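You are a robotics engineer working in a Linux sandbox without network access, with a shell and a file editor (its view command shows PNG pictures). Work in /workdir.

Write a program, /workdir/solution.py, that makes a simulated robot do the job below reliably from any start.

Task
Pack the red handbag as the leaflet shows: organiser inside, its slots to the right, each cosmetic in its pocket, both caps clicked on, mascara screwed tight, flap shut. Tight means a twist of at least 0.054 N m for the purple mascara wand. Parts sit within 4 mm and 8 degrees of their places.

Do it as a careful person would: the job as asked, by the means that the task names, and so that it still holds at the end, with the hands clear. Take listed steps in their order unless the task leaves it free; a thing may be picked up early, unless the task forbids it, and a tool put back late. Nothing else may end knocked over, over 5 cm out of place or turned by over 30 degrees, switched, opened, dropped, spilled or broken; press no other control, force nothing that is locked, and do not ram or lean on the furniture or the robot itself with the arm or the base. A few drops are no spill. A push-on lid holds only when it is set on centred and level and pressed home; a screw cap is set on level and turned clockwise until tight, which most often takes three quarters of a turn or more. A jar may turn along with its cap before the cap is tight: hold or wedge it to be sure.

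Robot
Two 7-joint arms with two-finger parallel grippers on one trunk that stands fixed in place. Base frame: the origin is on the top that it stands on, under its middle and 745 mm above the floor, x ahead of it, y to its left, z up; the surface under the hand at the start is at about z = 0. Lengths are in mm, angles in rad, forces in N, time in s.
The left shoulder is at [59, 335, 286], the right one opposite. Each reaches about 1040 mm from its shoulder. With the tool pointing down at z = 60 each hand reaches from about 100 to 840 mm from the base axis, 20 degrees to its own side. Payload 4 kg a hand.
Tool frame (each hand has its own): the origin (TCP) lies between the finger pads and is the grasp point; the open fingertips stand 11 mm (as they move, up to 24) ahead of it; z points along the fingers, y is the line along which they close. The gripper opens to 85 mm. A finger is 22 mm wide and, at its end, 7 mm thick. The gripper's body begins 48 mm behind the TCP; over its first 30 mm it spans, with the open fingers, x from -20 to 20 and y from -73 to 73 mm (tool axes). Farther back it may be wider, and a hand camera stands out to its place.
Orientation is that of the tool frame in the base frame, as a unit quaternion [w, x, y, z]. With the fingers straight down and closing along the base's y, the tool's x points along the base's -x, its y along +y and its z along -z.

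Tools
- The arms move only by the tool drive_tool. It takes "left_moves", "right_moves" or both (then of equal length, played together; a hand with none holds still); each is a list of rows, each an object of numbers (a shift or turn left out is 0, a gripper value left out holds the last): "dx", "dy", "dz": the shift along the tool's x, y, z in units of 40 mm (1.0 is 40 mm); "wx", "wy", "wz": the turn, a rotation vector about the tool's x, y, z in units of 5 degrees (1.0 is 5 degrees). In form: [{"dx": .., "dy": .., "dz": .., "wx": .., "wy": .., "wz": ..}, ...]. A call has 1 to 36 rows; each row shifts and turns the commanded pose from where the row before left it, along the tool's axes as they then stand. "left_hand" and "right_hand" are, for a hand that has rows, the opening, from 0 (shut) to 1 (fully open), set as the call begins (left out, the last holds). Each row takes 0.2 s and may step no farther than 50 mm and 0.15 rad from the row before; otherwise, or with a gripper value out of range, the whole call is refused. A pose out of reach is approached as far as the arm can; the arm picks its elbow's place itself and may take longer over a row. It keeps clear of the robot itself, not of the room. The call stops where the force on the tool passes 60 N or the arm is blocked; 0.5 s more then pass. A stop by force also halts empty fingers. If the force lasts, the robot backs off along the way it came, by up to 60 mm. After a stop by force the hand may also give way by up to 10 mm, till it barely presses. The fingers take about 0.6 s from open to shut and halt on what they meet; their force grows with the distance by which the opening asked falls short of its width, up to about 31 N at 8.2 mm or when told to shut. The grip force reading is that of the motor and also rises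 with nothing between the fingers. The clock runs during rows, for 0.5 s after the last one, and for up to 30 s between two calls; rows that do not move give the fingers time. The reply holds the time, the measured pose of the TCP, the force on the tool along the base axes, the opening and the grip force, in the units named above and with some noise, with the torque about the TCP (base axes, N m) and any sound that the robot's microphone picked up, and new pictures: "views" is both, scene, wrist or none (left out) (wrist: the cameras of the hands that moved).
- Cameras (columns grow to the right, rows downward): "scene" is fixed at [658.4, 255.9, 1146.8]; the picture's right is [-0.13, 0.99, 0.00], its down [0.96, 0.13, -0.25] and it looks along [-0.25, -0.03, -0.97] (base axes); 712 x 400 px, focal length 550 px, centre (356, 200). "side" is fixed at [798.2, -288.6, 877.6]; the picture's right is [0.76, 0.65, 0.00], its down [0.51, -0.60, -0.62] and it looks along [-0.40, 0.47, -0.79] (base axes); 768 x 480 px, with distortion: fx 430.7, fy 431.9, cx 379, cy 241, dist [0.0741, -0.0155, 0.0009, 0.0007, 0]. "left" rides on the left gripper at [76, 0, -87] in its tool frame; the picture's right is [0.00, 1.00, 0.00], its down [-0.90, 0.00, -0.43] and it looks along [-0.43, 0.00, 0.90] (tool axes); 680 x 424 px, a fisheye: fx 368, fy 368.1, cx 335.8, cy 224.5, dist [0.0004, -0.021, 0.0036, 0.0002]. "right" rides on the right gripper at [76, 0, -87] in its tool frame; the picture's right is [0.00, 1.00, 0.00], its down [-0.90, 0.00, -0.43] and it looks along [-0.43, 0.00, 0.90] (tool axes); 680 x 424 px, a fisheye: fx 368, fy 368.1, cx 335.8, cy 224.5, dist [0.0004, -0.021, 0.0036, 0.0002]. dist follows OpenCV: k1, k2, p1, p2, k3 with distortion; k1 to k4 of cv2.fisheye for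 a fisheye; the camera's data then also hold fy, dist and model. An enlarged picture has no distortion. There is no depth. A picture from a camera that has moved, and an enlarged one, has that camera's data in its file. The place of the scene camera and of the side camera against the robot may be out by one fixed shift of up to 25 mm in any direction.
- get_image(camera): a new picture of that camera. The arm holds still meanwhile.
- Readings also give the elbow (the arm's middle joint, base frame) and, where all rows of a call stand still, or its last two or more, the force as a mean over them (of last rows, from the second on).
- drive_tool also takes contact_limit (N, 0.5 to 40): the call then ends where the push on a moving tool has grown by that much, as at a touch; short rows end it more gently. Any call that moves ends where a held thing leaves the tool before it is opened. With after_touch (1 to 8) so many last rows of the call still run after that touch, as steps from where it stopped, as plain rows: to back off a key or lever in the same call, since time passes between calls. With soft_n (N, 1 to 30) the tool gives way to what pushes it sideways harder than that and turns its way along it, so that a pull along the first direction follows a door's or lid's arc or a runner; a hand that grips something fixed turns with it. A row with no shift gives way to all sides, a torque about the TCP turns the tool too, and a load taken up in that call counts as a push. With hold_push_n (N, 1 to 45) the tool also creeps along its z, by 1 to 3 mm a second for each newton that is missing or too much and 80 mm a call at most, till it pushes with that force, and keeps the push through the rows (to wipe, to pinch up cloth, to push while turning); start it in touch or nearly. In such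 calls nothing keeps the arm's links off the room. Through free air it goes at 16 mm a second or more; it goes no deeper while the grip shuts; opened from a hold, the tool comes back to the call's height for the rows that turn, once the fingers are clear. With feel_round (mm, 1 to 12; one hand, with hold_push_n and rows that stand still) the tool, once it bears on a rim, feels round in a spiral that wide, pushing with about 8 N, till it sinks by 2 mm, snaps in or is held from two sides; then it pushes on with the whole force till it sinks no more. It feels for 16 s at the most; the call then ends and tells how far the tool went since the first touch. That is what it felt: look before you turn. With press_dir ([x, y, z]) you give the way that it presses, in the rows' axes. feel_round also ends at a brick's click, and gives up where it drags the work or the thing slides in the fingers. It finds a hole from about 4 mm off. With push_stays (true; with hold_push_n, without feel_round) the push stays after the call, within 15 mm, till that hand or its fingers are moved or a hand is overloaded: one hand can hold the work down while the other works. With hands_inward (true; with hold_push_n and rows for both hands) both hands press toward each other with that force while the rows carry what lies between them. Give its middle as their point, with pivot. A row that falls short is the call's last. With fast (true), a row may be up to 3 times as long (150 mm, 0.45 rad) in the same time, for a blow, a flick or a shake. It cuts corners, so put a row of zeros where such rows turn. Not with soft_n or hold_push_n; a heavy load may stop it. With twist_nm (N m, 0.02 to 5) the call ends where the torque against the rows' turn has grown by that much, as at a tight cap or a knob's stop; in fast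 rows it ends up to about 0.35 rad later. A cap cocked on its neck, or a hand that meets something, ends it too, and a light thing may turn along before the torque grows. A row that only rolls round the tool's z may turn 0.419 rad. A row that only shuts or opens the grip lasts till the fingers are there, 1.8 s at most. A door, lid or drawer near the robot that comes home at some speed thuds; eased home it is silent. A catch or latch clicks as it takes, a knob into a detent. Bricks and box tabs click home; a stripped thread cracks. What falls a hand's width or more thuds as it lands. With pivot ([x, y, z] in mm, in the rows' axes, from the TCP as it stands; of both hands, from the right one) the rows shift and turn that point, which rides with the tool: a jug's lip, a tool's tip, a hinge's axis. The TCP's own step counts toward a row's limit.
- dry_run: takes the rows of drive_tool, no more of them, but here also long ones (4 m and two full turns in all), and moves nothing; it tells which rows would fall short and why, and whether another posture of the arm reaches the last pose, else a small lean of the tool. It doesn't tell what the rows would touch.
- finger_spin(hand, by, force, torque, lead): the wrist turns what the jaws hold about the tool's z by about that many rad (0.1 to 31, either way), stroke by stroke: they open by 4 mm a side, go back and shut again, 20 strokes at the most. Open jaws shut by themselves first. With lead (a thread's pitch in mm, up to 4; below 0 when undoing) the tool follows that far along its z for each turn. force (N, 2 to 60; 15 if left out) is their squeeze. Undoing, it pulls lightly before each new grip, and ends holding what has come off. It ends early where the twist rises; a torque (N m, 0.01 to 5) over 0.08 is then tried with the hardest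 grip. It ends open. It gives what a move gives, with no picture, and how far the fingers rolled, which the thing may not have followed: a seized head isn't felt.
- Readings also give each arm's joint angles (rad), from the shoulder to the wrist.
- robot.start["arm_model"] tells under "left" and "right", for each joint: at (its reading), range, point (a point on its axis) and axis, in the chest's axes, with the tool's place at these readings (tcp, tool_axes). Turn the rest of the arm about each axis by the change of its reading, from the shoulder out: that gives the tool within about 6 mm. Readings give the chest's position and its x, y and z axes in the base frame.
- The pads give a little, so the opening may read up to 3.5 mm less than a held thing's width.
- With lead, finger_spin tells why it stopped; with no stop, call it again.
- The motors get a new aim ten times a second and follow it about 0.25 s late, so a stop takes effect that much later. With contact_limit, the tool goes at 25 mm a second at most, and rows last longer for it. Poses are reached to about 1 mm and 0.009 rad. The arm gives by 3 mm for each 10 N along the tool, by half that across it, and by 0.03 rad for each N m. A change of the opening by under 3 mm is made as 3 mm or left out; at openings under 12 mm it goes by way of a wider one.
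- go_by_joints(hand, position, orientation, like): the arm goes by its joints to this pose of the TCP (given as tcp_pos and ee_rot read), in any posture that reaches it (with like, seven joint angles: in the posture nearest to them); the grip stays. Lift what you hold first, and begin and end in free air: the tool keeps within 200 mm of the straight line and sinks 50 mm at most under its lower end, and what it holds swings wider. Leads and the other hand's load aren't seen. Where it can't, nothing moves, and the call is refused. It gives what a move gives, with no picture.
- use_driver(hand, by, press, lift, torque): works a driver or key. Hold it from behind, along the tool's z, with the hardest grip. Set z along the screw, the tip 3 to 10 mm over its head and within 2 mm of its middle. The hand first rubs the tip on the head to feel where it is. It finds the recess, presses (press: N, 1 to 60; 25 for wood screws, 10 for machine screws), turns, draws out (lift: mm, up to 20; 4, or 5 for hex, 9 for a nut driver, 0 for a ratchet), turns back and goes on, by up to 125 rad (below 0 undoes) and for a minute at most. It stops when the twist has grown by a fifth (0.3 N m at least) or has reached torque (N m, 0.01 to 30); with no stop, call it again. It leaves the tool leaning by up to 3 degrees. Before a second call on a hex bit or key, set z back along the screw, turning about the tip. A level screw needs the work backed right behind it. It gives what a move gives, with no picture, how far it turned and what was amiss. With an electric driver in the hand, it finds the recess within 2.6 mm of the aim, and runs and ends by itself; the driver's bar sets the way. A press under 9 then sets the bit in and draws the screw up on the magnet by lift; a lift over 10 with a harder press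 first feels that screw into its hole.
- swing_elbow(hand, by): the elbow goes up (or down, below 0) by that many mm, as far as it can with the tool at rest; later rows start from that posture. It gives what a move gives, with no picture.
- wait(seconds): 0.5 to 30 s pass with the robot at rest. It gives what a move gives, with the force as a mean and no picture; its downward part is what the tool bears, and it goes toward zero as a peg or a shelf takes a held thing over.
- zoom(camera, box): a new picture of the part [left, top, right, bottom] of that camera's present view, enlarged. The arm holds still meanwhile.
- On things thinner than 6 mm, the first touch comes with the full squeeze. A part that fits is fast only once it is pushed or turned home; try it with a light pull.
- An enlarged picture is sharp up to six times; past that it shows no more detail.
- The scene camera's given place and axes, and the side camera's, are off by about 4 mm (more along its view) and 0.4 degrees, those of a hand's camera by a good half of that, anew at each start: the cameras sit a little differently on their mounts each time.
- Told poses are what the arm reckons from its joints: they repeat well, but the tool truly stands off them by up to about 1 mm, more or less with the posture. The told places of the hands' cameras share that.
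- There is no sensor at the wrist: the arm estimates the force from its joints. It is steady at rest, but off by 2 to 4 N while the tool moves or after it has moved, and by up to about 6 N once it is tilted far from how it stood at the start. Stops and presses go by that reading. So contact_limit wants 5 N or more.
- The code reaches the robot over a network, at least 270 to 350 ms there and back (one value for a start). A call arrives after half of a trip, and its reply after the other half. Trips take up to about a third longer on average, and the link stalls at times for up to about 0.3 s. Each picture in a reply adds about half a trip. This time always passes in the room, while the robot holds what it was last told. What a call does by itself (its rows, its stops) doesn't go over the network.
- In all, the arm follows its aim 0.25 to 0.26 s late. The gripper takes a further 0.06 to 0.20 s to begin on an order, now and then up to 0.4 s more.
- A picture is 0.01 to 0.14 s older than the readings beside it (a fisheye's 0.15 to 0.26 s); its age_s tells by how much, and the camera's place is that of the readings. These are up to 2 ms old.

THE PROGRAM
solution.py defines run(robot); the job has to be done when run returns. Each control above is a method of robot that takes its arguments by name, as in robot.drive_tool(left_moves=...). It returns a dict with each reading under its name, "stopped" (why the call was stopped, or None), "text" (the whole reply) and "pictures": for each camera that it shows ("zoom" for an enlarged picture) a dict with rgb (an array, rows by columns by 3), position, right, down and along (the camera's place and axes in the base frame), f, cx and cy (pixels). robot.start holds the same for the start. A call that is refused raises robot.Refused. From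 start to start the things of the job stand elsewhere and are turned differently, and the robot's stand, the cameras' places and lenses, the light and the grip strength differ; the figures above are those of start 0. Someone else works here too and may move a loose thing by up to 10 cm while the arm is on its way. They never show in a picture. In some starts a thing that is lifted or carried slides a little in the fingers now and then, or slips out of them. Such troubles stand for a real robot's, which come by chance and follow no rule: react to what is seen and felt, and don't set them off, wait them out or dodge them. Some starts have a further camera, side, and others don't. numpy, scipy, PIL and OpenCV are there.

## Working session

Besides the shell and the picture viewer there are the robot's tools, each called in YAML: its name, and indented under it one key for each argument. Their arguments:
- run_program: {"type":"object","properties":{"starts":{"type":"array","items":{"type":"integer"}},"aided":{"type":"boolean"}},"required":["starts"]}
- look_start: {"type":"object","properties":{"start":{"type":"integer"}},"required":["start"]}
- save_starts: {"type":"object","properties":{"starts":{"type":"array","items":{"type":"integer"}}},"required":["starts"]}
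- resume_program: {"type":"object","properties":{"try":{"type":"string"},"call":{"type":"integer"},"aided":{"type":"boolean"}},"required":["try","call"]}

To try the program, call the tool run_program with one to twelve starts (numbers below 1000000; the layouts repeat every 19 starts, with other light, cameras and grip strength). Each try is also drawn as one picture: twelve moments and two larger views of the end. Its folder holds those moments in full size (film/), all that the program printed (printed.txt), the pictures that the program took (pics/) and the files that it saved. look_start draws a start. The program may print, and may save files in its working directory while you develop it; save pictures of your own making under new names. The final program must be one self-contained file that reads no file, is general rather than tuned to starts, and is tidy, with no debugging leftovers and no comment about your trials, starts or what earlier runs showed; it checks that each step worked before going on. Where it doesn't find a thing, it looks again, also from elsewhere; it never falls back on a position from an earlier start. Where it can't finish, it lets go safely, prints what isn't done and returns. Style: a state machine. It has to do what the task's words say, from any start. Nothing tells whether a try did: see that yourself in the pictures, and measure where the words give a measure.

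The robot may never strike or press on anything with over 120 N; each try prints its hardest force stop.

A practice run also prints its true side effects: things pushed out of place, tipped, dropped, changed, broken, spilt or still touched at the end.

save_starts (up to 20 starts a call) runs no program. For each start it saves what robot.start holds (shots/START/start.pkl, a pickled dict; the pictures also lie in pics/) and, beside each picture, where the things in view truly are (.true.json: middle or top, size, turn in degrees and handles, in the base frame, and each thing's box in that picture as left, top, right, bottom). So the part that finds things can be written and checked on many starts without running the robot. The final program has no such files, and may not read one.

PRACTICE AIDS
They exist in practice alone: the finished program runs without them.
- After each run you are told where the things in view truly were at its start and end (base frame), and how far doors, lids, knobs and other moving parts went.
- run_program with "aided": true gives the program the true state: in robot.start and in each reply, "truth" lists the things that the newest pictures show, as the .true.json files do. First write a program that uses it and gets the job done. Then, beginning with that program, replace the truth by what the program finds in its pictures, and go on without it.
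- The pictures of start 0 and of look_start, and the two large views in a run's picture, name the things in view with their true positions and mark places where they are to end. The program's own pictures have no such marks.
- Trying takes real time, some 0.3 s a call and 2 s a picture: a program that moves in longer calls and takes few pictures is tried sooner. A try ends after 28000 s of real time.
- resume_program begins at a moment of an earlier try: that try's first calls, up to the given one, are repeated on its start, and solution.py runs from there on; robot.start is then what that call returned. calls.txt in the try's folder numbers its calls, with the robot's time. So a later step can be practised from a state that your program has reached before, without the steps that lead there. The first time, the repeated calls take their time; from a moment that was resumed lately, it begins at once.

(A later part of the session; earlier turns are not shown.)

```bash
cd /workdir && cat src/b_view.py src/c_models.py
```

```text
# ---------------------------------------------------------------- pictures

CAMERA_AXES = ("right", "down", "along")
MIXED = np.array([[0.3, 0.3, 0.3], [1.0, -1.0, 0.0], [0.5, 0.5, -1.0]])
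# Against the grey of the board: hue and how far it may stray (degrees), range of saturation, range of value.
COLOURS = {"red": (350, 18, 0.28, 1.0, 0.06, 1.3), "pink": (343, 16, 0.16, 0.42, 0.55, 3.0),
           "gold": (44, 11.5, 0.32, 1.0, 0.25, 3.0), "orange": (25, 7.5, 0.42, 1.0, 0.3, 3.0),
           "beige": (22, 11, 0.14, 0.38, 0.3, 3.0), "teal": (178, 22, 0.22, 1.0, 0.15, 3.0),
           "purple": (266, 20, 0.2, 1.0, 0.1, 3.0), "black": (0, 180, 0.0, 0.25, 0.0, 0.56)}
LOOKALIKES = {"pink": "red", "black": "red", "red": "pink"}
# By how much each colour exceeds its surroundings in red, green and blue.
SENSES = {"gold": [0.5, 0.3, -0.8], "red": [0.9, -0.7, -0.2], "purple": [0.2, -0.8, 0.6], "teal": [-0.9, 0.5, 0.4],
          "orange": [0.8, 0.0, -0.8], "pink": [0.8, -0.8, 0.0], "black": [-0.33, -0.33, -0.33]}


class Camera:
    """What is learnt about a camera: its shift and turn away from where it is told to be, and its grey."""

    def __init__(self, picture):
        self.picture, self.mount = picture, np.zeros(6)
        self.grey, self.balanced = np.median(picture["rgb"].reshape(-1, 3), 0), False


class View:
    """A picture with its camera and with what stood in front of that, as pairs of a thing and its place."""

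    def __init__(self, picture, camera, screens=()):
        self.picture, self.camera, self.screens = picture, camera, list(screens)
        self.rgb = cv2.GaussianBlur(picture["rgb"].astype(np.float32), (0, 0), 0.7)
        self.height, self.width = self.rgb.shape[:2]
        self.told_axes = np.array([picture[k] for k in CAMERA_AXES], float)
        self.told_at = np.array(picture["position"], float)
        self.focal = np.array([picture["f"], picture.get("fy", picture["f"])], float)
        self.centre = np.array([picture["cx"], picture["cy"]], float) - 0.5

    def frame(self, mount=None):
        mount = self.camera.mount if mount is None else mount
        return rotvec(mount[3:]) @ self.told_axes, self.told_at + self.told_axes.T @ mount[:3]

    @property
    def eye(self):
        return self.frame()[1]

    def project(self, points, mount=None):
        axes, eye = self.frame(mount)
        q = (np.asarray(points, float) - eye) @ axes.T
        model, k = self.picture.get("model"), self.picture.get("dist")
        if model == "fisheye":
            r = np.hypot(q[..., 0], q[..., 1]) + 1e-9
            a = np.minimum(np.arctan2(r, q[..., 2]), 1.5)
            flat = q[..., :2] * (a * (1 + k[0] * a**2 + k[1] * a**4 + k[2] * a**6 + k[3] * a**8) / r)[..., None]
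        else:
            flat = q[..., :2] / np.maximum(q[..., 2:], 1.0)
            if model == "radial":
                r2 = np.minimum((flat**2).sum(-1, keepdims=True), 2.0)
                flat = flat * (1 + k[0] * r2 + k[1] * r2**2)
        return flat * self.focal + self.centre

    def rays(self, pixels):
        flat = (np.asarray(pixels, float) - self.centre) / self.focal
        model, k = self.picture.get("model"), self.picture.get("dist")
        seen = np.linalg.norm(flat, axis=-1, keepdims=True) + 1e-9
        a = seen
        for _ in range(8 * bool(model)):
            a = seen / (1 + k[0] * a**2 + k[1] * a**4 + (k[2] * a**6 + k[3] * a**8) * (model == "fisheye"))
        side, ahead = (np.sin(a), np.cos(a)) if model == "fisheye" else (a, np.ones_like(a))
        return unit(np.concatenate([flat / seen * side, ahead], -1) @ self.frame()[0])

    def on_level(self, pixels, z):
        rays, eye = self.rays(pixels), self.eye
        return eye + rays * (z - eye[2]) / np.minimum(rays[..., 2:], -1e-3)

    def shows(self, pixels, margin=3):
        return ((pixels >= margin) & (pixels <= [self.width - 1 - margin, self.height - 1 - margin])).all(-1)

    def sample(self, image, pixels):
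        flat = pixels.reshape(len(pixels), -1, 2).astype(np.float32)
        found = cv2.remap(image, flat[..., 0], flat[..., 1], cv2.INTER_LINEAR, borderMode=cv2.BORDER_REPLICATE)
        return found.reshape(pixels.shape[:-1] + image.shape[2:])

    def coloured(self, colour, pixels=None):
        """Which of these pixels, or of all, have this colour."""
        rgb = self.rgb if pixels is None else self.sample(self.rgb, pixels[:, None])
        hue, saturation, value = cv2.split(cv2.cvtColor((rgb / self.camera.grey).astype(np.float32), cv2.COLOR_RGB2HSV))
        middle, stray, pale, strong, dark, bright = COLOURS[colour]
        mask = (np.abs((hue - middle + 180) % 360 - 180) <= stray) & (pale <= saturation) & (saturation <= strong)
        mask &= (dark <= value) & (value <= bright)
        return mask if pixels is None else mask[:, 0]

    def edges(self, points, tangents, outward, reach, colour):
        """Search across each model edge, reach mm either way, for the best step from outside to this colour.

        With no colour, any step will do.
        Gives the pixels found, the normals, mm per pixel and the height of each step.
        """
        pixels = self.project(points)
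        along = unit(self.project(points + 0.2 * tangents) - pixels)
        normals = np.stack([along[:, 1], -along[:, 0]], 1)
        normals *= np.where(((self.project(points + 0.2 * outward) - pixels) * normals).sum(1) < 0, -1, 1)[:, None]
        scale = np.maximum((points - self.eye) @ self.told_axes[2], 20.0) / self.focal[0]
        half = int(np.clip(np.ceil(reach / np.median(scale)), 2, 70))
        offsets = np.arange(-half - 2, half + 3)
        grid = pixels[:, None] + offsets[None, :, None] * normals[:, None]
        profile = sum(self.sample(self.rgb, grid + k * along[:, None]) for k in (-3, -1.5, 0, 1.5, 3)) / 5
        step = (profile[:, 1:-3] - profile[:, 3:-1]) * 0.7 + (profile[:, :-4] - profile[:, 4:]) * 0.3
        score = np.linalg.norm(step @ MIXED.T, axis=2) if colour is None else step @ SENSES[colour]
        peaks = np.zeros_like(score)
        inner = score[:, 1:-1]
        peaks[:, 1:-1] = inner * ((inner >= score[:, :-2]) & (inner >= score[:, 2:]))
        best = np.clip((peaks * (1 - 0.5 * (offsets[2:-2] / half) ** 2)).argmax(1), 1, score.shape[1] - 2)
        index = np.arange(len(points))
        before, top, after = (score[index, best + k] for k in (-1, 0, 1))
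        fine = np.clip(0.5 * (before - after) / np.minimum(before - 2 * top + after, -1e-3), -0.5, 0.5)
        found = pixels + (best - half + fine)[:, None] * normals
        return found, normals, scale, peaks[index, best] * self.shows(found) * self.shows(pixels)


def fit_edges(views, outline, guess, spread, reaches=(4.0, 2.0, 1.0, 0.6), mount_spread=None):
    """Fit a model's parameters to the edges in the views, and on request the camera's mount with them.

    outline(parameters, view, hide) gives groups of (points, tangents, outward, colour, visible).
    Gives the parameters and the share of the visible outline that lies on an edge.
    """
    guess, spread = np.array(guess, float), np.array(spread, float)
    count, mount = len(guess), views[0].camera.mount
    if mount_spread is not None:
        guess, spread = np.r_[guess, mount], np.r_[spread, mount_spread]
    now, share = np.zeros(len(guess)), 0.0
    for reach in reaches:
        values = guess + now * spread
        found, total = [], 0
        for view in views:
            for number, (points, tangents, outward, colour, visible) in enumerate(outline(values[:count], view, True)):
                keep = np.flatnonzero(visible & view.shows(view.project(points)))
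                if len(keep):
                    pixels, normals, scale, height = view.edges(points[keep], tangents[keep], outward[keep], reach, colour)
                    good = height > 2.5
                    weight = np.clip(height / 10.0, 0.3, 1.0)
                    found.append((view, number, keep[good], pixels[good], normals[good], scale[good], weight[good]))
                    total += len(keep)
        if sum(len(f[2]) for f in found) < 8:
            return values[:count], 0.0
        weights = np.concatenate([f[6] for f in found])
        pixel_size = np.concatenate([f[5] for f in found])

        def misses(x):
            values = guess + x * spread
            trial = values[count:] if mount_spread is not None else None
            groups = {id(view): outline(values[:count], view, False) for view in views}
            return np.concatenate([((view.project(groups[id(view)][number][0][keep], trial) - pixels) * normals).sum(1)
                                   * scale for view, number, keep, pixels, normals, scale, _ in found])

        miss = misses(now)
        slopes = np.stack([(misses(now + 0.01 * e) - miss) / 0.01 for e in np.eye(len(now))], 1)
        change, width = np.zeros(len(now)), np.maximum(0.25 * reach, 0.5 * pixel_size)
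        for _ in range(12):
            w = weights / (1 + ((miss + slopes @ change) / width) ** 2) ** 2 / (3.0 * width) ** 2
            change = -np.linalg.solve(slopes.T @ (slopes * w[:, None]) + np.eye(len(now)), slopes.T @ (w * miss) + now)
        now = now + change
        share = float((np.abs(miss + slopes @ change) < np.maximum(0.35, 0.8 * pixel_size)).sum() / total)
        if mount_spread is not None:
            mount[:] = (guess + now * spread)[count:]
    return (guess + now * spread)[:count], share


def ring(centre, radius, count=36, axes=np.eye(3)):
    """Points, tangents and outward directions of a circle about the third of the axes."""
    a = np.arange(count) * 2 * np.pi / count
    outward = np.cos(a)[:, None] * axes[:, 0] + np.sin(a)[:, None] * axes[:, 1]
    return np.asarray(centre) + radius * outward, np.cross(axes[:, 2], outward), outward


def oblong(centre, half_x, half_y, corner=0.0, counts=(10, 10)):
    """The same for a level rectangle with rounded corners."""
    parts = []
    for k in range(4):
        out, tangent = heading(k * np.pi / 2), heading((k + 1) * np.pi / 2)
        depth, half = (half_x, half_y) if k % 2 == 0 else (half_y, half_x)
        s = (np.arange(counts[k % 2]) + 0.5) / counts[k % 2] * 2 - 1
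        points = depth * out + s[:, None] * (half - max(corner, 1.0)) * tangent
        parts.append((points, np.tile(tangent, (len(s), 1)), np.tile(out, (len(s), 1))))
        if corner > 3:
            arc = np.array([heading((k + a) * np.pi / 2) for a in (0.15, 0.38, 0.62, 0.85)])
            parts.append(((depth - corner) * out + (half - corner) * tangent + corner * arc, np.cross(UP, arc), arc))
    points, tangents, outward = (np.concatenate(p) for p in zip(*parts))
    return points + centre, tangents, outward


def joined(curves):
    return tuple(np.concatenate(p) for p in zip(*curves))
# ---------------------------------------------------------------- the things of the job
# The bag's frame has x toward its front and y toward the right end of the leaflet's drawings.

BOARD_TOP, RIM, BAG_FLOOR = 22.0, 137.0, 28.0
HINGE, FLAP_OPEN, FLAP_LONG, FLAP_LIP = np.array([-46.0, 0.0, 140.0]), np.radians(172.0), 98.8, 66.0
DECK, POCKET_FLOOR, PLAY = 35.0, 7.0, 0.4
FACES = np.array([heading(k * np.pi / 8) for k in range(8)] + [UP])


class Solid:
    """A box with rounded upright edges, which is a cylinder when they are fully round."""

    def __init__(self, half, low, high, corner=0.0, colour=None, at=(0.0, 0.0), frame=Place(np.zeros(3))):
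        self.half, self.corner, self.colour = np.array([*half, (high - low) / 2]), corner, colour
        self.place = frame @ Place([*at, (low + high) / 2])
        self.reach = np.abs(FACES) @ (self.half - [corner, corner, 0]) + corner * (FACES[:, 2] == 0)

    def distance(self, q):
        q = np.abs(self.place.within(q)) - self.half + [self.corner, self.corner, 0]
        x, y, height = q[..., 0], q[..., 1], q[..., 2]
        side = np.hypot(np.maximum(x, 0), np.maximum(y, 0)) + np.minimum(np.maximum(x, y), 0) - self.corner
        return np.hypot(np.maximum(side, 0), np.maximum(height, 0)) + np.minimum(np.maximum(side, height), 0)

    def crossing(self, eye, rays):
        """How far along each ray it enters and leaves; infinitely far where it misses."""
        start, speed = FACES @ self.place.within(eye), rays @ (self.place.axes @ FACES.T) + 1e-12
        span = self.reach / np.abs(speed)
        enters, leaves = (-start / speed - span).max(-1), (-start / speed + span).min(-1)
        return np.where((enters < leaves) & (leaves > 0), enters, np.inf), leaves

    def skin(self, spacing):
        counts = np.maximum(2, 2 * (self.half[1::-1] - self.corner) / spacing).astype(int)
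        round_ = self.corner >= self.half[:2].max()
        border = (ring([0, 0, 0], self.corner, max(12, int(5 * self.corner / spacing))) if round_
                  else oblong([0, 0, 0], *self.half[:2], self.corner, counts))[0]
        levels = np.linspace(-self.half[2], self.half[2], 2 + int(2 * self.half[2] / spacing))
        ends = [0.5 * border[::2] + z * UP for z in levels[[0, -1]]]
        return self.place.out(np.concatenate([border + z * UP for z in levels] + ends))


def disc(radius, low, high, colour=None, at=(0.0, 0.0)):
    return Solid((radius, radius), low, high, radius, colour, at)


class Thing:
    """Something made of solids, described in its own frame with z up and its foot at the origin.

    One that can be packed has holds: where the fingertips go, the hand's turn against it and the width between the pads.
    The first is the one for packing. A tube has a hollow: the height and radius of its mouth.
    """

    holds, hollow = (), None

    def __init__(self, name, colour, solids):
        self.name, self.colour, self.solids = name, colour, solids
        corners = np.concatenate([s.place.out(s.half * (np.indices((2, 2, 2)).reshape(3, -1).T * 2 - 1)) for s in solids])
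        self.corners, self.length, self.half = corners, corners[:, 2].max(), np.abs(corners[:, :2]).max(0)
        self.middle = (corners.max(0) + corners.min(0)) / 2
        self.body = max(solids, key=lambda solid: solid.half.prod())
        self.radius = float(np.linalg.norm(corners - self.middle, axis=1).max())

    def distance(self, q):
        return np.min([solid.distance(q) for solid in self.solids], 0)

    def entries(self, eye, rays):
        return np.array([solid.crossing(eye, rays)[0] for solid in self.solids])

    @cached_property
    def skin(self):
        return np.concatenate([solid.skin(float(np.clip(solid.half.min() / 2, 4, 12))) for solid in self.solids])


class Turned(Thing):
    """A round thing, as sections (from, to, radius at from, radius at to, colour) along its axis."""

    def __init__(self, name, colour, sections, grip, turn, hollow=None):
        super().__init__(name, colour, [disc((r0 + r1) / 2, z0, z1, tint) for z0, z1, r0, r1, tint in sections])
        self.sections, self.hollow = sections, hollow
        self.holds = [(grip * UP, turn, 2 * max(min(r0, r1) for _, z1, r0, r1, _ in sections if z1 > grip))]

    def outline(self, eye):
        """The contour as seen from eye, as groups of (points, tangents, outward, colour, visible)."""
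        groups, away, toward = [], max(np.hypot(eye[0], eye[1]), self.half[0] + 0.5), bearing(eye)
        for k, (z0, z1, r0, r1, colour) in enumerate(self.sections):
            share = np.linspace(0, 1, max(2, int((z1 - z0) / 2.5)) + 2)[1:-1, None]
            curves, visible = [], []
            for side in (-1, 1):
                out = heading(toward + side * np.arccos(r0 / away))
                points = (z0 + share * (z1 - z0)) * UP + r0 * out
                curves.append((points, np.tile(UP, (len(share), 1)), np.tile(out, (len(share), 1))))
                visible.append(np.full(len(share), r0 == r1 and away > r0 + 3))
            below = self.sections[k - 1][3] if k else 0.0
            above = self.sections[k + 1][2] if k + 1 < len(self.sections) else 0.0
            for z, r, face, step in ((z0, r0, -1.0, r0 - below), (z1, r1, 1.0, r1 - above)):
                if step > 1.0:
                    points, tangents, out = ring([0, 0, z - 0.3 * face], r - 0.2, 32)
                    curves.append((points, tangents, out + face * UP))
                    visible.append(((eye - points) * out).sum(1) * (eye[2] - z) * face < 0)
            groups.append((*joined(curves), colour, np.concatenate(visible)))
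        return groups


class Slab(Thing):
    """A flat box with rounded edges that stands on its side, long along its x."""

    def __init__(self, name, colour, half, length, rounding=0.0, holds=()):
        super().__init__(name, colour, [Solid(half, 0.0, length, rounding, colour)])
        self.rounding, self.holds = rounding, holds

    def outline(self, eye):
        core, curves, visible = self.solids[0].half - self.rounding, [], []
        for k in range(3):
            along, first, second = np.roll(np.eye(3), -k, 0)
            s = np.linspace(-1, 1, int(np.clip(core[k] / 1.5, 4, 60)))[:, None] * (core[k] - 1.0)
            for a in (first, -first):
                for b in (second, -second):
                    centre = self.middle + (a + b) * core
                    out = unit(np.cross(along, eye - centre))
                    out *= np.sign(out @ (a + b))
                    curves.append((centre + self.rounding * out + s * along, np.tile(along, (len(s), 1)), np.tile(out, (len(s), 1))))
                    visible.append(np.full(len(s), min(out @ a, out @ b) > 0))
        return [(*joined(curves), self.colour, np.concatenate(visible))]


LIPSTICK = Turned("lipstick", "gold", [(0, 34, 9.5, 9.5, "gold"), (34, 56.5, 6.9, 6.9, "gold"), (56.5, 65, 5.7, 5.7, "red"),
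                                       (65, 71, 5.7, 2.0, "red")], 43.0, QUARTER)
MASCARA = Turned("mascara", "purple", [(0, 62, 8.0, 8.0, "purple")], 46.0, QUARTER, hollow=(62.0, 3.5))
PERFUME = Turned("perfume", "teal", [(0, 60, 11.5, 11.5, "teal"), (60, 72, 7.6, 7.6, None), (72, 79, 6.2, 6.2, None),
                                     (79, 80, 6.2, 5.4, None)], 44.0, -QUARTER)
SERUM = Turned("serum", "orange", [(0, 50, 14.0, 14.0, "orange"), (50, 55, 13.0, 9.0, "orange"), (55, 69, 9.5, 9.5, None),
                                   (69, 93, 6.0, 6.0, None)], 57.0, QUARTER)
LIPSTICK_CAP = Turned("lipstick cap", "gold", [(0, 42, 9.5, 9.5, "gold")], 28.0, QUARTER, hollow=(0.0, 7.0))
PERFUME_CAP = Turned("perfume cap", "teal", [(0, 26, 11.5, 11.5, "teal")], 10.0, -QUARTER, hollow=(0.0, 7.5))
WAND = Turned("mascara wand", "purple", [(0, 18, 2.6, 2.6, "black"), (18, 48, 1.6, 1.6, "black"), (48, 83, 8.0, 8.0, "purple")],
              69.0, -QUARTER)
CARTON = Slab("highlighter carton", "pink", (23.0, 8.0), 72.0, 0.5, [((0, 0, 54), 0.0, 16.0), ((0, 0, 54), QUARTER, 46.0)])
COMPACT = Slab("blusher compact", "black", (22.0, 6.0), 60.0, 3.8, [((0, -5, 47), -QUARTER, 44.0), ((0, 0, 42), 0.0, 12.0)])
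BOARD = Slab("work board", None, (160.0, 380.0), BOARD_TOP)
STAND = Thing("wand stand", None, [disc(22.0, 0.0, 5.0), disc(7.0, 5.0, 54.0)])
# The room that is left to the leaflet, which leans on its stand behind the board; in the board's frame.
LEAFLET = Thing("leaflet", None, [Solid((25.0, 250.0), 0.0, 67.0 * k, at=(-165.0 - 50.0 * k, 350.0)) for k in (1, 2, 3, 4)])

POCKETS = {LIPSTICK: -96.0, MASCARA: -64.0, PERFUME: -31.0, SERUM: 33.0, CARTON: 69.0, COMPACT: 101.0}
SEATS = {PERFUME_CAP: (PERFUME, 60.0), LIPSTICK_CAP: (LIPSTICK, 34.0), WAND: (MASCARA, 14.0)}
# The board's own places for the things, in its frame.
RESTS = {LIPSTICK: (25, -330, 10), MASCARA: (25, -260, 10), PERFUME: (25, -190, 10), LIPSTICK_CAP: (105, -330, 10),
         WAND: (105, -260, 28), PERFUME_CAP: (105, -190, 22), SERUM: (70, 200, 22), CARTON: (-40, 220, 10),
         COMPACT: (-40, 300, 10), STAND: (105, -260, 22)}


class Organiser(Thing):
    holds = [((0, 0, 72), 0.0, 8.0), ((0, 0, 76), QUARTER, 38.0)] + [((0, y, 12), QUARTER, 66.0) for y in (-45, 45, -85, 85)]

    def __init__(self):
        super().__init__("organiser", "beige", [Solid((33.0, 116.0), 0.0, DECK, 16.5, "beige"),
                                                Solid((19.0, 4.0), DECK, 100.0, colour="beige")])
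        self.border = oblong([0, 0, DECK], 33.0, 116.0, 16.5, (30, 12))
        self.mouths = joined([oblong([0, y, DECK], *(thing.half + 0.5), counts=(5, 12)) if isinstance(thing, Slab)
                              else ring([0, y, DECK], thing.half[0] + PLAY) for thing, y in POCKETS.items()])

    def outline(self, eye):
        facing_away = ((self.border[0] - eye) * self.border[2]).sum(1) > 0
        return [(*self.mouths, "black", np.ones(len(self.mouths[0]), bool)), (*self.border, None, facing_away)]


class Bag(Thing):
    """The hollow bag, with its flap turned open by this angle."""

    def __init__(self, flap):
        hinge = Place(HINGE, rotvec([0, -flap, 0]))
        super().__init__("handbag", "red", [Solid((44.2, 123.6), BOARD_TOP, RIM, 28.0, "red"),
                                            Solid((FLAP_LONG / 2, 127.0), -2.5, 2.5, 0.0, "red", (FLAP_LONG / 2, 0), hinge),
                                            Solid((2.5, 127.0), -FLAP_LIP, 0.0, 0.0, "red", (FLAP_LONG - 2.5, 0), hinge)])
        self.inside = Solid((41.2, 120.6), BAG_FLOOR, 2000.0, 25.0)
        self.rim = oblong([0, 0, RIM - 0.7], 44.2, 123.6, 28.0, (36, 16))

    def distance(self, q):
        shell = np.maximum(self.solids[0].distance(q), -self.inside.distance(q))
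        return np.min([shell] + [solid.distance(q) for solid in self.solids[1:]], 0)

    def entries(self, eye, rays):
        found, (enters, leaves) = super().entries(eye, rays), self.inside.crossing(eye, rays)
        found[0] = np.where((enters <= found[0]) & (found[0] < leaves), leaves, found[0])
        return found

    def outline(self, eye):
        points, _, outward = self.rim
        return [(*self.rim, "red", (((points - eye) * outward).sum(1) > 0) & (points[:, 0] > -30))]


@lru_cache(maxsize=None)
def hand_shape(opening, with_wrist=True):
    """The fingers, and the gripper's body, camera and wrist behind them, in the tool's frame."""
    tip, half, solids = tip_reach(opening), opening / 2, []
    for side in (-1, 1):
        for wide, inner, outer, near, far in ((11, half, half + 7, 0, 6.5), (11, half, half + 13.3, 6.5, 40),
                                              (14, half, half + 32, 40, 52), (16, half / 2, half + 44, 52, 72)):
            solids.append(Solid((wide, (outer - inner) / 2), tip - far, tip - near, colour="robot",
                                at=(0, side * (inner + outer) / 2)))
    if with_wrist:
        solids += [Solid((20, 66 + opening / 12), -90, -47), disc(39, -170, -88), disc(47, -360, -170),
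                   Solid((13, 18), -128, -84, at=(-43, 0)), Solid((21, 22), -124, -79, at=(81, 0)),
                   Solid((23, 46), -175, -124, at=(63, 0))]
    return Thing("hand", None, solids)


ORGANISER, BAG, SHUT_BAG = Organiser(), Bag(FLAP_OPEN), Bag(0.0)
```

```bash
cd /workdir && cat src/f_job.py | head -330
```

```text
# ---------------------------------------------------------------- the job

ORDER = (ORGANISER, PERFUME, MASCARA, LIPSTICK, PERFUME_CAP, LIPSTICK_CAP, WAND, COMPACT, CARTON, SERUM)
# Points in the board's frame from over which the board and the table round it can be seen.
SWEEP = [(10, 260, 0), (70, -290, 0), (-170, -250, 0), (-190, -110, 0), (210, -60, 0), (-60, -470, 0), (210, 260, 0),
         (20, 30, 0), (-90, 400, 0), (-240, 130, 0)]
FOUND, TRIES = 0.55, 8
# The twists to tighten the wand to, stroke by stroke, in N m: 0.054 and a margin for the reading. The push holds its tube.
TWISTS, SCREW_PUSH = (0.14, 0.13, 0.12, 0.11, 0.1, 0.09, 0.09), 32.0


class State(Enum):
    (SURVEY, CALIBRATE, CHOOSE, FIND, GRASP, SET_DOWN, INSERT, PRESS, SCREW, TIGHTEN, CHECK, CENTRE, SHUT, LATCH,
     RECOVER, LEAVE, END) = range(17)


class Job:
    """The state machine: each state has a method of its name, which gives the next state or raises Trouble."""

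    def __init__(self, robot):
        self.robot = robot
        self.world = World([Arm(robot, side).shoulder for side in PARKS])
        self.places = self.world.places
        self.hands = [Hand(robot, side, self.world) for side in PARKS]
        self.planner = Planner(self.world, self.hands)
        self.hand, self.thing, self.plan = self.hands[0], ORGANISER, None
        self.views, self.sure, self.packed = [], set(), []
        self.calibrated = self.delivered = self.clicked = self.closed = False
        self.failed, self.troubles, self.datum = None, 0, 0.0

    def run(self):
        state = State.SURVEY
        while state is not State.END:
            try:
                state = getattr(self, state.name.lower())()
            except Trouble as trouble:
                print(f"{state.name.lower()}: {trouble}")
                if state is not State.RECOVER:
                    self.failed = state
                self.troubles += 1
                state = State.RECOVER if self.troubles < TRIES else State.LEAVE
        undone = [thing.name for thing in ORDER if thing not in self.packed] + ["flap"] * (not self.closed)
        print(f"Not done: {', '.join(undone)}." if undone else "The handbag is packed and shut.")

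    # ------------------------------------------------------------ places

    def due(self):
        """The next thing to pack."""
        return next((thing for thing in ORDER if thing not in self.packed), None)

    def seat(self, thing):
        """Where the thing belongs."""
        if thing is ORGANISER:
            return self.places[BAG].shifted(BAG_FLOOR * UP)
        if thing in POCKETS:
            return self.places[ORGANISER] @ Place([0.0, POCKETS[thing], POCKET_FLOOR])
        body, height = SEATS[thing]
        return self.seat(body).shifted(height * UP)

    @staticmethod
    def entry(thing):
        """How far over its seat the thing first meets what it goes into or onto."""
        if thing in SEATS:
            return SEATS[thing][0].length - SEATS[thing][1]
        return RIM - BAG_FLOOR if thing is ORGANISER else DECK - POCKET_FLOOR

    def place_organiser(self, place):
        self.places[ORGANISER] = place
        self.places.update({thing: self.seat(thing) for thing in self.packed if thing is not ORGANISER})

    def outline(self, thing):
        return self.places[thing].out(thing.corners)

    # ------------------------------------------------------------ looking

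    def use(self, hand):
        if hand is not self.hand:
            self.hand.park()
            self.hand = hand
        return hand

    def regard(self, point, eyes, psi=None, hands=None):
        """Bring a hand's camera to one of the eyes to see the point; gives that hand, or None."""
        for hand in hands or sorted(self.hands, key=lambda hand: hand is not self.hand):
            for eye in eyes:
                pose = hand.vantage(eye, point, hand.radial(point) + hand.twist(hand.pose) if psi is None else psi)
                if pose:
                    self.use(hand).travel(pose, None if hand.thing else WIDE)
                    return hand
        return None

    def overlook(self, point, psi=None, hands=None, height=440.0):
        """A picture from high over the point, in a list that is empty where no hand gets there."""
        asides = [0.0] + [length * heading(k * QUARTER) for length in (70.0, 150.0) for k in range(4)]
        eyes = [at_height(point, z) + aside for aside in asides for z in (height, height + 60.0)]
        hand = self.regard(at_height(point, 30.0), eyes, psi, hands)
        return [hand.look()] if hand else []

    def face(self, bag):
        """Give the work to the hand that is nearer to the bag, and take the bag to stand square to the room."""
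        if not self.calibrated:
            self.hands.sort(key=lambda hand: apart(hand.shoulder, bag.origin))
            for hand in self.hands:
                hand.front = heading(bag.yaw) * np.sign(heading(bag.yaw) @ bag.origin)

    def sight_bag(self, guesses):
        """Find the bag from over each of these places in turn."""
        self.places.pop(BAG, None)
        for guess in guesses:
            self.face(guess)
            front = self.hand.front
            views = self.overlook(guess.origin + about_z(bearing(front)) @ [15, 40, 0], bearing(front), self.hands[:1], 480.0)
            place, score = self.world.search(views, BAG, [guess] * self.calibrated)
            if score > FOUND:
                self.places[BAG] = place
                self.face(place)
                return views
        raise Trouble("the handbag is not to be seen")

    def likely(self, thing):
        """Where the thing may well be: in the board's place for it, or in its own once it has been brought there."""
        rests = [self.places[BOARD] @ Place(RESTS[thing])] if thing in RESTS else []
        return rests + [self.seat(thing)] if self.delivered else rests

    def hunt(self, missing, views, points):
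        """Search the views for the missing things, and look from over these points until all are found."""
        newest = len(views)
        for point in [None] + points:
            if point is not None:
                more = self.overlook(point)
                views, newest = views + more, len(more)
            results = {}
            while missing and newest:
                for thing in missing:
                    results[thing] = results.get(thing) or self.world.search(views, thing, self.likely(thing), newest)
                best = max(results, key=lambda thing: results[thing][1])
                if results[best][1] < FOUND:
                    break
                self.places[best] = results[best][0]
                missing.remove(best)
                results = {thing: result for thing, result in results.items() if thing.colour != best.colour}
            if not missing:
                break

    def inspect(self, thing):
        """Make sure of a loose thing's place and posture from two sides."""
        place = self.places[thing]
        middle, views = place.out(thing.middle), []
        upper = np.maximum(self.outline(thing), [-np.inf, -np.inf, middle[2] + 0.4 * np.ptp(self.outline(thing)[:, 2])])
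        axis = bearing(place.axis) if lying(place) else self.hand.radial(middle) + QUARTER
        for side in (axis, axis + np.pi):
            eyes = [middle + distance * (np.sin(slope) * heading(side + aside) + np.cos(slope) * UP)
                    for slope in (0.6, 0.35) for aside in (0.0, -0.45, 0.45, -0.9, 0.9) for distance in (290.0, 400.0)]
            eyes = [eye for eye in eyes if self.world.visible(eye, upper, [thing]).mean() > 0.7]
            hand = self.regard(middle, eyes)
            if hand:
                views.append(hand.zoom(middle + (thing.radius + 35.0) * np.r_[np.eye(3), -np.eye(3)]))
        place, score = self.world.search(views, thing, self.likely(thing))
        if views and score < FOUND:
            del self.places[thing]
            raise Trouble(f"the {thing.name} is not where it seemed to be")
        if views:
            self.places[thing] = self.world.oriented(views, thing, self.world.refit(views, thing, place)[0])

    def settle_board(self, views):
        """Correct the board's place by the things that stand in its places, and theirs by the board's."""
        board, shifts = self.places[BOARD], []
        for thing, view in ((thing, view) for thing in self.sure for view in views):
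            rest = board @ Place(RESTS[thing])
            place, share = self.world.refit([view], thing, self.world.centred(view, thing, rest))
            if share > 0.5:
                shifts.append(place.origin - rest.origin)
        if len(shifts) > 2:
            board = self.places[BOARD] = board.shifted(np.median(shifts, 0))
        self.places.update({thing: board @ Place(RESTS[thing]) for thing in self.sure | {STAND}})

    def confirm(self, view, thing, least_share=0.2):
        """Refine the thing's place from a close picture."""
        place, share = self.world.refit([view], thing, self.places[thing], (6.0, 3.0, 1.5, 0.7))
        if share < least_share or share < 0.7 and self.world.borne_out([view], thing, place) < 0.45:
            raise Trouble(f"the {thing.name} is no longer where it was")
        if thing is ORGANISER:
            self.place_organiser(place)
        self.places[thing] = place

    # ------------------------------------------------------------ states that look

    def survey(self):
        """Find the bag, the board and every thing, first where the board has a place for it."""
        guesses = []
        for hand in self.hands:
            hand.park()
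        for name in {"scene", "side"} & set(self.robot.start["pictures"]):
            picture = self.hand.ask("get_image", camera=name)["pictures"][name]
            guesses.append(self.world.search([View(picture, Camera(picture))], BAG))
        guesses = [place for place, score in sorted(guesses, key=lambda guess: -guess[1]) if score > 0.3]
        self.views = self.sight_bag(guesses + [Place([380.0, y, 0.0]) for y in (300.0, 0.0, -300.0)])
        board = self.places[BOARD] = self.places[BAG] @ Place([-10.0, 0.0, 0.0])
        for point in board.out(SWEEP[:2]):
            self.views += self.overlook(point, board.yaw)
        board = self.places[BOARD] = self.world.refit(self.views, BOARD, board, (8.0, 4.0, 2.0, 1.0))[0]
        self.places.update({thing: board @ Place(rest) for thing, rest in RESTS.items()} | {LEAFLET: board})
        self.sure = {thing for thing in ORDER[1:] if self.world.borne_out(self.views, thing, self.places[thing]) > 0.45}
        missing = [thing for thing in ORDER if thing not in self.sure]
        for thing in missing:
            self.places.pop(thing, None)
        self.hunt(missing, self.views, list(board.out(SWEEP[2:])))
        return State.CALIBRATE if ORGANISER in self.places else State.FIND

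    def calibrate(self):
        """Learn how the working hand's camera sits on its mount, from three sides of the organiser."""
        hand, place, views = self.use(self.hands[0]), self.places[ORGANISER], []
        for twist in (1.3, 0.0, -1.3):
            psi = hand.radial(place.origin) + twist
            hand.travel(hand.cleared(Place.hand(place.origin + 208.0 * UP - 40.0 * heading(psi), psi), WIDE), WIDE)
            views.append(hand.zoom(place.out(ORGANISER.corners), margin=25))
            if self.world.borne_out(views[-1:], ORGANISER, place, 15.0) < 0.6:
                raise Trouble("the organiser is no longer where it was")
        place = self.world.oriented(views + self.views, ORGANISER, self.world.search(views[1:2], ORGANISER, [place])[0])
        place, share = self.world.refit(views, ORGANISER, place, (6.0, 4.0, 2.0, 1.0, 0.6), [3.0] * 3 + [0.006] * 3)
        if share < 0.6:
            hand.camera.mount[:] = 0.0
            raise Trouble("the pictures of the organiser do not agree")
        self.places[ORGANISER], self.calibrated = place, True
        views = [view for view in self.views if view.camera is hand.camera]
        for thing in (BAG, BOARD):
            self.places[thing] = self.world.refit(views, thing, self.places[thing], (5.0, 2.5, 1.2))[0]
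        self.settle_board(views)
        self.sure.add(ORGANISER)
        return State.CHOOSE

    def choose(self):
        self.failed, self.troubles, self.planner = None, 0, Planner(self.world, self.hands)
        self.hands[0].sounds.clear()
        self.thing, self.delivered = self.due(), False
        if self.thing is None:
            return State.SHUT
        return State.GRASP if self.thing in self.sure else State.FIND

    def find(self):
        """Find the thing anew: near where it was, then all over the table."""
        thing, board = self.thing, self.places[BOARD]
        if self.failed is not None or thing not in self.places:
            last = self.places.pop(thing, self.hand.pose).origin
            points = sorted(board.out(SWEEP), key=lambda point: apart(point, last))
            homes = [place.origin for place in self.likely(thing) if apart(place.origin, last) > 100.0]
            self.hunt([thing], [], [last] + homes + points)
        if thing not in self.places:
            raise Trouble(f"the {thing.name} is not to be seen")
        if not self.calibrated:
            return State.CALIBRATE
        seat, place = self.seat(thing), self.places[thing]
        if upright(place) and np.linalg.norm(place.origin - seat.origin) < (12.0 if thing is ORGANISER else 5.0):
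            return self.after_insertion()
        self.inspect(thing)
        self.sure.add(thing)
        return State.GRASP

    def check(self):
        """See that the thing sits in its place, or feel for its top where the picture leaves a doubt."""
        thing, hand = self.thing, self.use(self.hands[0])
        seat = self.seat(thing)
        self.places[thing] = seat
        if thing is not ORGANISER:
            hand.travel(hand.cleared(Place.hand(at_height(seat.origin, 215.0), seat.yaw + thing.holds[0][1]), WIDE), WIDE)
            view = hand.zoom(self.outline(ORGANISER), self.outline(thing))
            self.confirm(view, ORGANISER)
            self.places[thing] = seat = self.seat(thing)
            if self.world.borne_out([view], thing, seat, 1.5) < 0.45:
                self.gauge()
                self.touch_top(thing, most=2.0)
                hand.withdraw()
            self.packed.append(thing)
        return State.CENTRE if thing in (ORGANISER, WAND, SERUM) else State.CHOOSE

    # ------------------------------------------------------------ states that handle

    def grasp(self):
        """Take up the thing that is due or, if no hand can get at it, one that is in the way."""
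        thing = self.thing = self.due()
        place = self.places[thing]
        if isinstance(thing, Slab) and upright(place) and np.cos(place.yaw - self.places[BAG].yaw) < 0:
            self.places[thing] = place @ ABOUT_TURN
        plan = self.plan = self.planner.plan(thing, self.places[thing])
        if plan is None and self.failed is State.GRASP:
            plan = self.plan = self.planner.unblock(thing, self.packed)
        if plan is None:
            raise Trouble(f"no hand can get at the {thing.name}")
        thing = self.thing = plan.thing
        hand = self.use(plan.hand)
        hand.travel(plan.pose.backed(Planner.HOVER), plan.opening)
        view = hand.zoom(self.outline(thing), margin=25)
        self.confirm(view, thing, 0.5 if thing is ORGANISER else 0.2)
        correction = self.places[thing] @ plan.source.inverse()
        pose = correction @ plan.pose
        hand.move(pose.backed(30.0), step=20.0)
        if hand.feel(pose) > 2.5:
            raise Trouble(f"the fingers met something on their way to the {thing.name}")
        hand.take(thing, plan.width)
        hand.move(*[correction @ pose for pose in plan.way_out], step=20.0)
        return State.INSERT if plan.direct else State.SET_DOWN

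    def set_down(self):
        """Leave the thing on a free part of the board, from where it can be taken up better."""
        thing, hand, landing = self.thing, self.hand, self.plan.landing
        hand.travel(landing.shifted(35.0 * UP) @ hand.hold.inverse())
        hand.check_hold(hand.zoom(self.outline(thing), margin=40))
        hand.move(landing.shifted(12.0 * UP) @ hand.hold.inverse(), step=15.0)
        hand.feel(landing.shifted(-4.0 * UP) @ hand.hold.inverse(), 2.0)
        hand.release(12.0)
        self.places[thing] = landing
        hand.go(hand.pose.backed(60.0), step=20.0)
        return State.GRASP

    def over(self, target, height):
        """The hand's pose that has its load this high over the target."""
        hand, goal = self.hand, target.shifted(height * UP)
        if isinstance(hand.thing, Turned):
            turn = target.yaw + hand.thing.holds[0][1] - (goal @ hand.hold.inverse()).psi
            goal = Place(goal.origin, about_z(turn) @ goal.axes)
        return goal @ hand.hold.inverse()

    def line_up(self):
        """Bring the load down to just over its place, with an eye on both; gives that place."""
        thing, hand, entry = self.thing, self.hand, self.entry(self.thing)
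        if thing is ORGANISER:
            hand.travel(hand.cleared(self.over(self.seat(thing) @ Place([-60.0, 0.0, 0.0]), 147.0), hand.opening))
            view = hand.zoom(self.outline(thing), self.places[BAG].out(BAG.rim[0]))
            hand.check_hold(view)
            self.confirm(view, BAG)
```

```bash
cd /workdir && sed -n 331,600p src/f_job.py
```

```text
            hand.move(hand.pose.shifted(self.places[BAG].axes @ [60.0, 0.0, 0.0]))
            return self.seat(thing)
        hand.travel(self.over(self.seat(thing), CRUISE - self.seat(thing).origin[2]))
        view = hand.zoom(self.outline(thing), self.outline(ORGANISER))
        hand.check_hold(view)
        if abs(hand.pose.axis[2]) > 0.9:  # Leaning fingers hide the organiser.
            self.confirm(view, ORGANISER)
        hand.move(self.over(self.seat(thing), entry + 20.0), step=20.0)
        target = self.seat(thing)
        view = hand.zoom(self.outline(thing), target.out(np.array([[-35, -45, 25], [35, 45, 25], [35, -45, 25], [-35, 45, 25]])))
        hand.check_hold(view)
        place, share = self.world.refit([view], ORGANISER, self.places[ORGANISER], (2.0, 1.0, 0.6))
        if share > 0.4:
            self.place_organiser(place)
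        return self.seat(thing)

    def insert(self):
        """Lower the organiser into the bag, a part into its pocket, or a cap or the wand onto its body."""
        thing, hand, entry = self.thing, self.hand, self.entry(self.thing)
        self.delivered = True
        target = self.line_up()
        hand.sounds.clear()
        for gap in (10.0, 3.0):
            hand.move(self.over(target, entry + gap), step=10.0)
        goal = self.over(target, -3.0)
        lowest = (100.0 if thing is COMPACT else 94.0) + tip_reach(hand.width)
        goal = goal.raised_to(max(goal.origin[2], lowest))
        deep_enough = max(goal.origin[2] + 3.0, self.over(target, entry - 10.0 if thing in POCKETS else 10.0).origin[2])
        hand.feel(goal, 3.0)
        if hand.pose.origin[2] > deep_enough and thing is not ORGANISER:
            hand.drive([np.zeros(6)] * 3, hold_push_n=8.0, feel_round=3.0, press_dir=(-UP @ hand.pose.axes).tolist())
            hand.ease()
            hand.feel(hand.pose.raised_to(goal.origin[2]), 3.0)
        if hand.pose.origin[2] > deep_enough:
            raise Trouble(f"the {thing.name} does not go in")
        hand.release(20.0 if thing is ORGANISER else 4.5)
        self.places[thing] = target
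        hand.move(hand.pose.raised_to(CRUISE + 25.0), step=20.0)
        return self.after_insertion()

    def after_insertion(self):
        return State.SCREW if self.thing is WAND else State.PRESS if self.thing in SEATS else State.CHECK

    def tips_at(self, thing, height, opening=0.0):
        """The hand as it is turned, upright, with its fingertips this high over the top of the seated thing."""
        top = (self.places[thing] if thing is ORGANISER else self.seat(thing)).out(thing.length * UP)
        return Place.hand(top + (self.datum + height + tip_reach(opening)) * UP, self.hand.pose.psi)

    def proud(self, thing):
        """How far the shut fingertips are over where the top of the seated thing should be."""
        return self.hand.pose.origin[2] - self.tips_at(thing, 0.0).origin[2]

    def touch_top(self, thing, least=-1.9, most=7.0):
        """Set the shut fingertips on the thing's top, which has to stand proud by an amount in this range."""
        self.hand.move(self.tips_at(thing, 9.0), step=15.0)
        self.hand.feel(self.tips_at(thing, least - 1.2), 2.0)
        if not least < self.proud(thing) < most:
            self.delivered &= thing is not self.thing or self.proud(thing) > least
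            raise Trouble(f"the top of the {thing.name} is not felt where it should be")

    def gauge(self):
        """Learn on the top of the organiser's tab by how much the hand's told height is off; ends over the thing."""
        hand, self.datum = self.use(self.hands[0]), 0.0
        seat = self.seat(self.thing)
        above = [Place.hand(at_height(place.origin, CRUISE + 25.0), seat.yaw + self.thing.holds[0][1])
                 for place in (self.places[ORGANISER], seat)]
        hand.travel(above[0])
        hand.grip(0.0)
        self.touch_top(ORGANISER, -7.0)
        self.datum = self.proud(ORGANISER)
        hand.move(*above, step=25.0)
        return hand

    def press(self):
        """Press a cap home with the fingertips until it clicks."""
        thing, hand = self.thing, self.gauge()
        self.touch_top(thing)
        hand.bear(18.0)
        if not hand.heard("snap", "click"):
            hand.bear(30.0)
        home = self.proud(thing) < (2.0 if hand.heard("snap", "click") else 0.5)
        hand.withdraw()
        if not home:
            raise Trouble(f"the {thing.name} has not clicked on")
        return State.CHECK

    def screw(self):
        """Run the wand down between the pads."""
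        hand, stroke = self.gauge(), 4.6
        hand.grip(24.0)
        for _ in range(5):
            hand.rewind(stroke)
            for height in (-7.0, -9.0):
                hand.move(self.tips_at(WAND, height, 16.0), step=15.0)
            if abs(hand.grip(0.0) - WAND.holds[0][2]) > 3.5:
                self.delivered = hand.opening > 2.0
                raise Trouble("the wand is not between the fingers")
            hand.bear(8.0)
            hand.roll(stroke, hold_push_n=8.0)
            hand.ease()
            hand.grip(24.0)
            hand.move(self.tips_at(WAND, -6.0, 16.0), step=10.0)
        return State.TIGHTEN

    def tighten(self):
        """Turn the wand by its top, under a push that keeps the tube from turning, until it has twice borne the twist."""
        hand, stroke, borne = self.hand, 2.4, 0
        hand.move(self.tips_at(WAND, 14.0), step=15.0)
        hand.grip(0.0)
        for twist in TWISTS:
            hand.rewind(stroke)
            self.touch_top(WAND)
            down = self.proud(WAND) < 1.8
            hand.bear(SCREW_PUSH)
            borne += not hand.roll(stroke, 0.2, hold_push_n=SCREW_PUSH, twist_nm=twist) and down
            hand.ease()
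            hand.move(self.tips_at(WAND, 14.0), step=15.0)
            if borne == 2:
                return State.CHECK
        raise Trouble("the wand does not come tight")

    def centre(self):
        """Measure the organiser against the bag, and shift it by its tab until it sits in the middle."""
        hand = self.use(self.hands[0])
        for _ in range(4):
            bag = self.places[BAG]
            hand.travel(hand.cleared(Place.hand(bag.out([-35.0, 0.0, 250.0]), bag.yaw, 0.25), WIDE), WIDE)
            view = hand.zoom(bag.out(BAG.rim[0]), self.outline(ORGANISER))
            self.confirm(view, BAG)
            self.confirm(view, ORGANISER, 0.3)
            place, seat = self.places[ORGANISER], self.seat(ORGANISER)
            if np.linalg.norm((place.out(ORGANISER.corners) - seat.out(ORGANISER.corners)), axis=1).max() < 2.0:
                self.packed += [ORGANISER] * (ORGANISER not in self.packed)
                return State.CHOOSE
            tab = Place.hand([0.0, 0.0, ORGANISER.length - 8.0 + tip_reach(8.0)], 0.0)
            hand.travel((place @ tab).backed(25.0), 17.0)
            if hand.feel(place @ tab, 3.0) > 2.0 or abs(hand.grip(0.0) - ORGANISER.holds[0][2]) > 3.5:
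                raise Trouble("the organiser's tab is not between the fingers")
            hand.move(seat @ place.inverse() @ hand.pose, step=1.0)
            hand.grip(15.0)
            self.place_organiser(seat)
        raise Trouble("the organiser does not stay in the middle of the bag")

    @staticmethod
    def flap_path(aside):
        """The hand's poses, in the bag's frame, that lever the flap up by its lip and tip it over its hinge."""
        path = []
        for angle in np.radians(np.arange(176, 73, -2)):
            along, down = FLAP_LONG + 11.0 * abs(np.cos(angle)), np.interp(np.degrees(angle), [55, 90, 172], [62, 44, 26])
            path.append(Place.hand(HINGE + rotvec([0, -angle, 0]) @ [along, aside, -down], 0.0).backed(tip_reach(50.0)))
        return [path[0].backed(90.0), path[0].backed(55.0)] + path

    def shut(self):
        ways = [(hand, self.flap_path(aside)) for hand in self.hands for aside in (0.0, -70.0, 70.0)]
        ways = [(hand, path) for hand, path in ways if hand.reaches(*[self.places[BAG] @ pose for pose in path[::9] + path[2:3]])
                and self.world.room(hand_shape(50).skin, [self.places[BAG] @ pose for pose in path[:3]], [BAG]) > 12.0]
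        if not ways:
            raise Trouble("no hand can get behind the flap")
        hand, path = ways[self.troubles // 2 % len(ways)]
        self.use(hand).travel(self.places[BAG] @ path[0], 50.0)
        path = [self.places[BAG] @ pose for pose in path]
        hand.move(path[1])
        if hand.feel(path[2], 5.0) > 3.0:
            raise Trouble("the fingers met something behind the flap")
        hand.sounds.clear()
        hand.follow(path[3:], rest=8)
        hand.go(hand.aloft(hand.pose))
        self.clicked = hand.heard("click")
        return State.LATCH

    def latch(self):
        """See that the flap is down; unless its catch was heard to take, press it and feel that it is home."""
        views = self.overlook(self.places[BAG].origin, self.places[BAG].yaw)
        bag = self.places.pop(BAG)
        down = self.world.borne_out(views, SHUT_BAG, bag, 10.0) > max(0.6, self.world.borne_out(views, BAG, bag, 10.0))
        self.places[BAG] = bag
        if not down:
            raise Trouble("the flap is not down")
        if not self.clicked:
            top = bag @ Place.hand([25.0, 0.0, HINGE[2] + 2.5 + tip_reach(0.0) + self.datum], 0.0)
            hand = self.use(self.hands[0])
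            hand.travel(top.backed(45.0), 0.0)
            hand.sounds.clear()
            hand.feel(top.backed(-5.0), 3.0)
            hand.bear(15.0)
            home = hand.heard("click") or abs(hand.pose.origin[2] - top.origin[2]) < 2.5
            hand.withdraw()
            if not home:
                raise Trouble("the flap has not caught")
        self.closed = True
        return State.LEAVE

    # ------------------------------------------------------------ ways out

    def recover(self):
        """Get clear, look at the bag again, and go back to the state that fits what is now held and known."""
        hand = self.hand
        hand.withdraw()
        if self.failed is State.SURVEY:
            return State.SURVEY
        if self.failed is State.SHUT:
            return State.LATCH
        if self.failed is State.GRASP and self.plan:
            self.planner.failures.append(self.plan)
        if self.failed in (State.INSERT, State.PRESS, State.SCREW, State.TIGHTEN, State.CHECK, State.CENTRE, State.LATCH):
            bag = self.places[BAG]
            try:
                views = self.sight_bag([bag, self.places[BOARD]])
            finally:
                self.places.setdefault(BAG, bag)
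            if ORGANISER in self.packed:
                guess = self.places[BAG] @ bag.inverse() @ self.places[ORGANISER]
                self.place_organiser(guess)
                self.place_organiser(self.world.refit(views, ORGANISER, guess, (8.0, 4.0, 2.0, 1.0))[0])
        if hand.thing and self.failed is State.SET_DOWN:
            self.planner.divert(self.plan)
        if hand.thing:
            return State.INSERT if self.plan.direct else State.SET_DOWN
        if self.failed is State.LATCH:
            return State.SHUT
        return State.CENTRE if self.failed is State.CENTRE and self.thing in self.packed else State.FIND

    def carry_aside(self):
        hand = self.hand
        for spot in self.planner.spots(hand.thing)[:1] if hand.thing else ():
            landing = self.world.resting(hand.thing, self.places[hand.thing].axes, spot, BOARD_TOP)
            hand.travel(landing.shifted(20.0 * UP) @ hand.hold.inverse())

    def leave(self):
        """Put down what is still held, and take the hand away, as far as each can be done."""
        for step in (self.hand.withdraw, self.carry_aside, self.hand.put_down, self.hand.withdraw, self.hand.park):
            try:
                step()
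            except Trouble as trouble:
                print(f"leave: {trouble}")
        return State.END


def run(robot):
    Job(robot).run()
```

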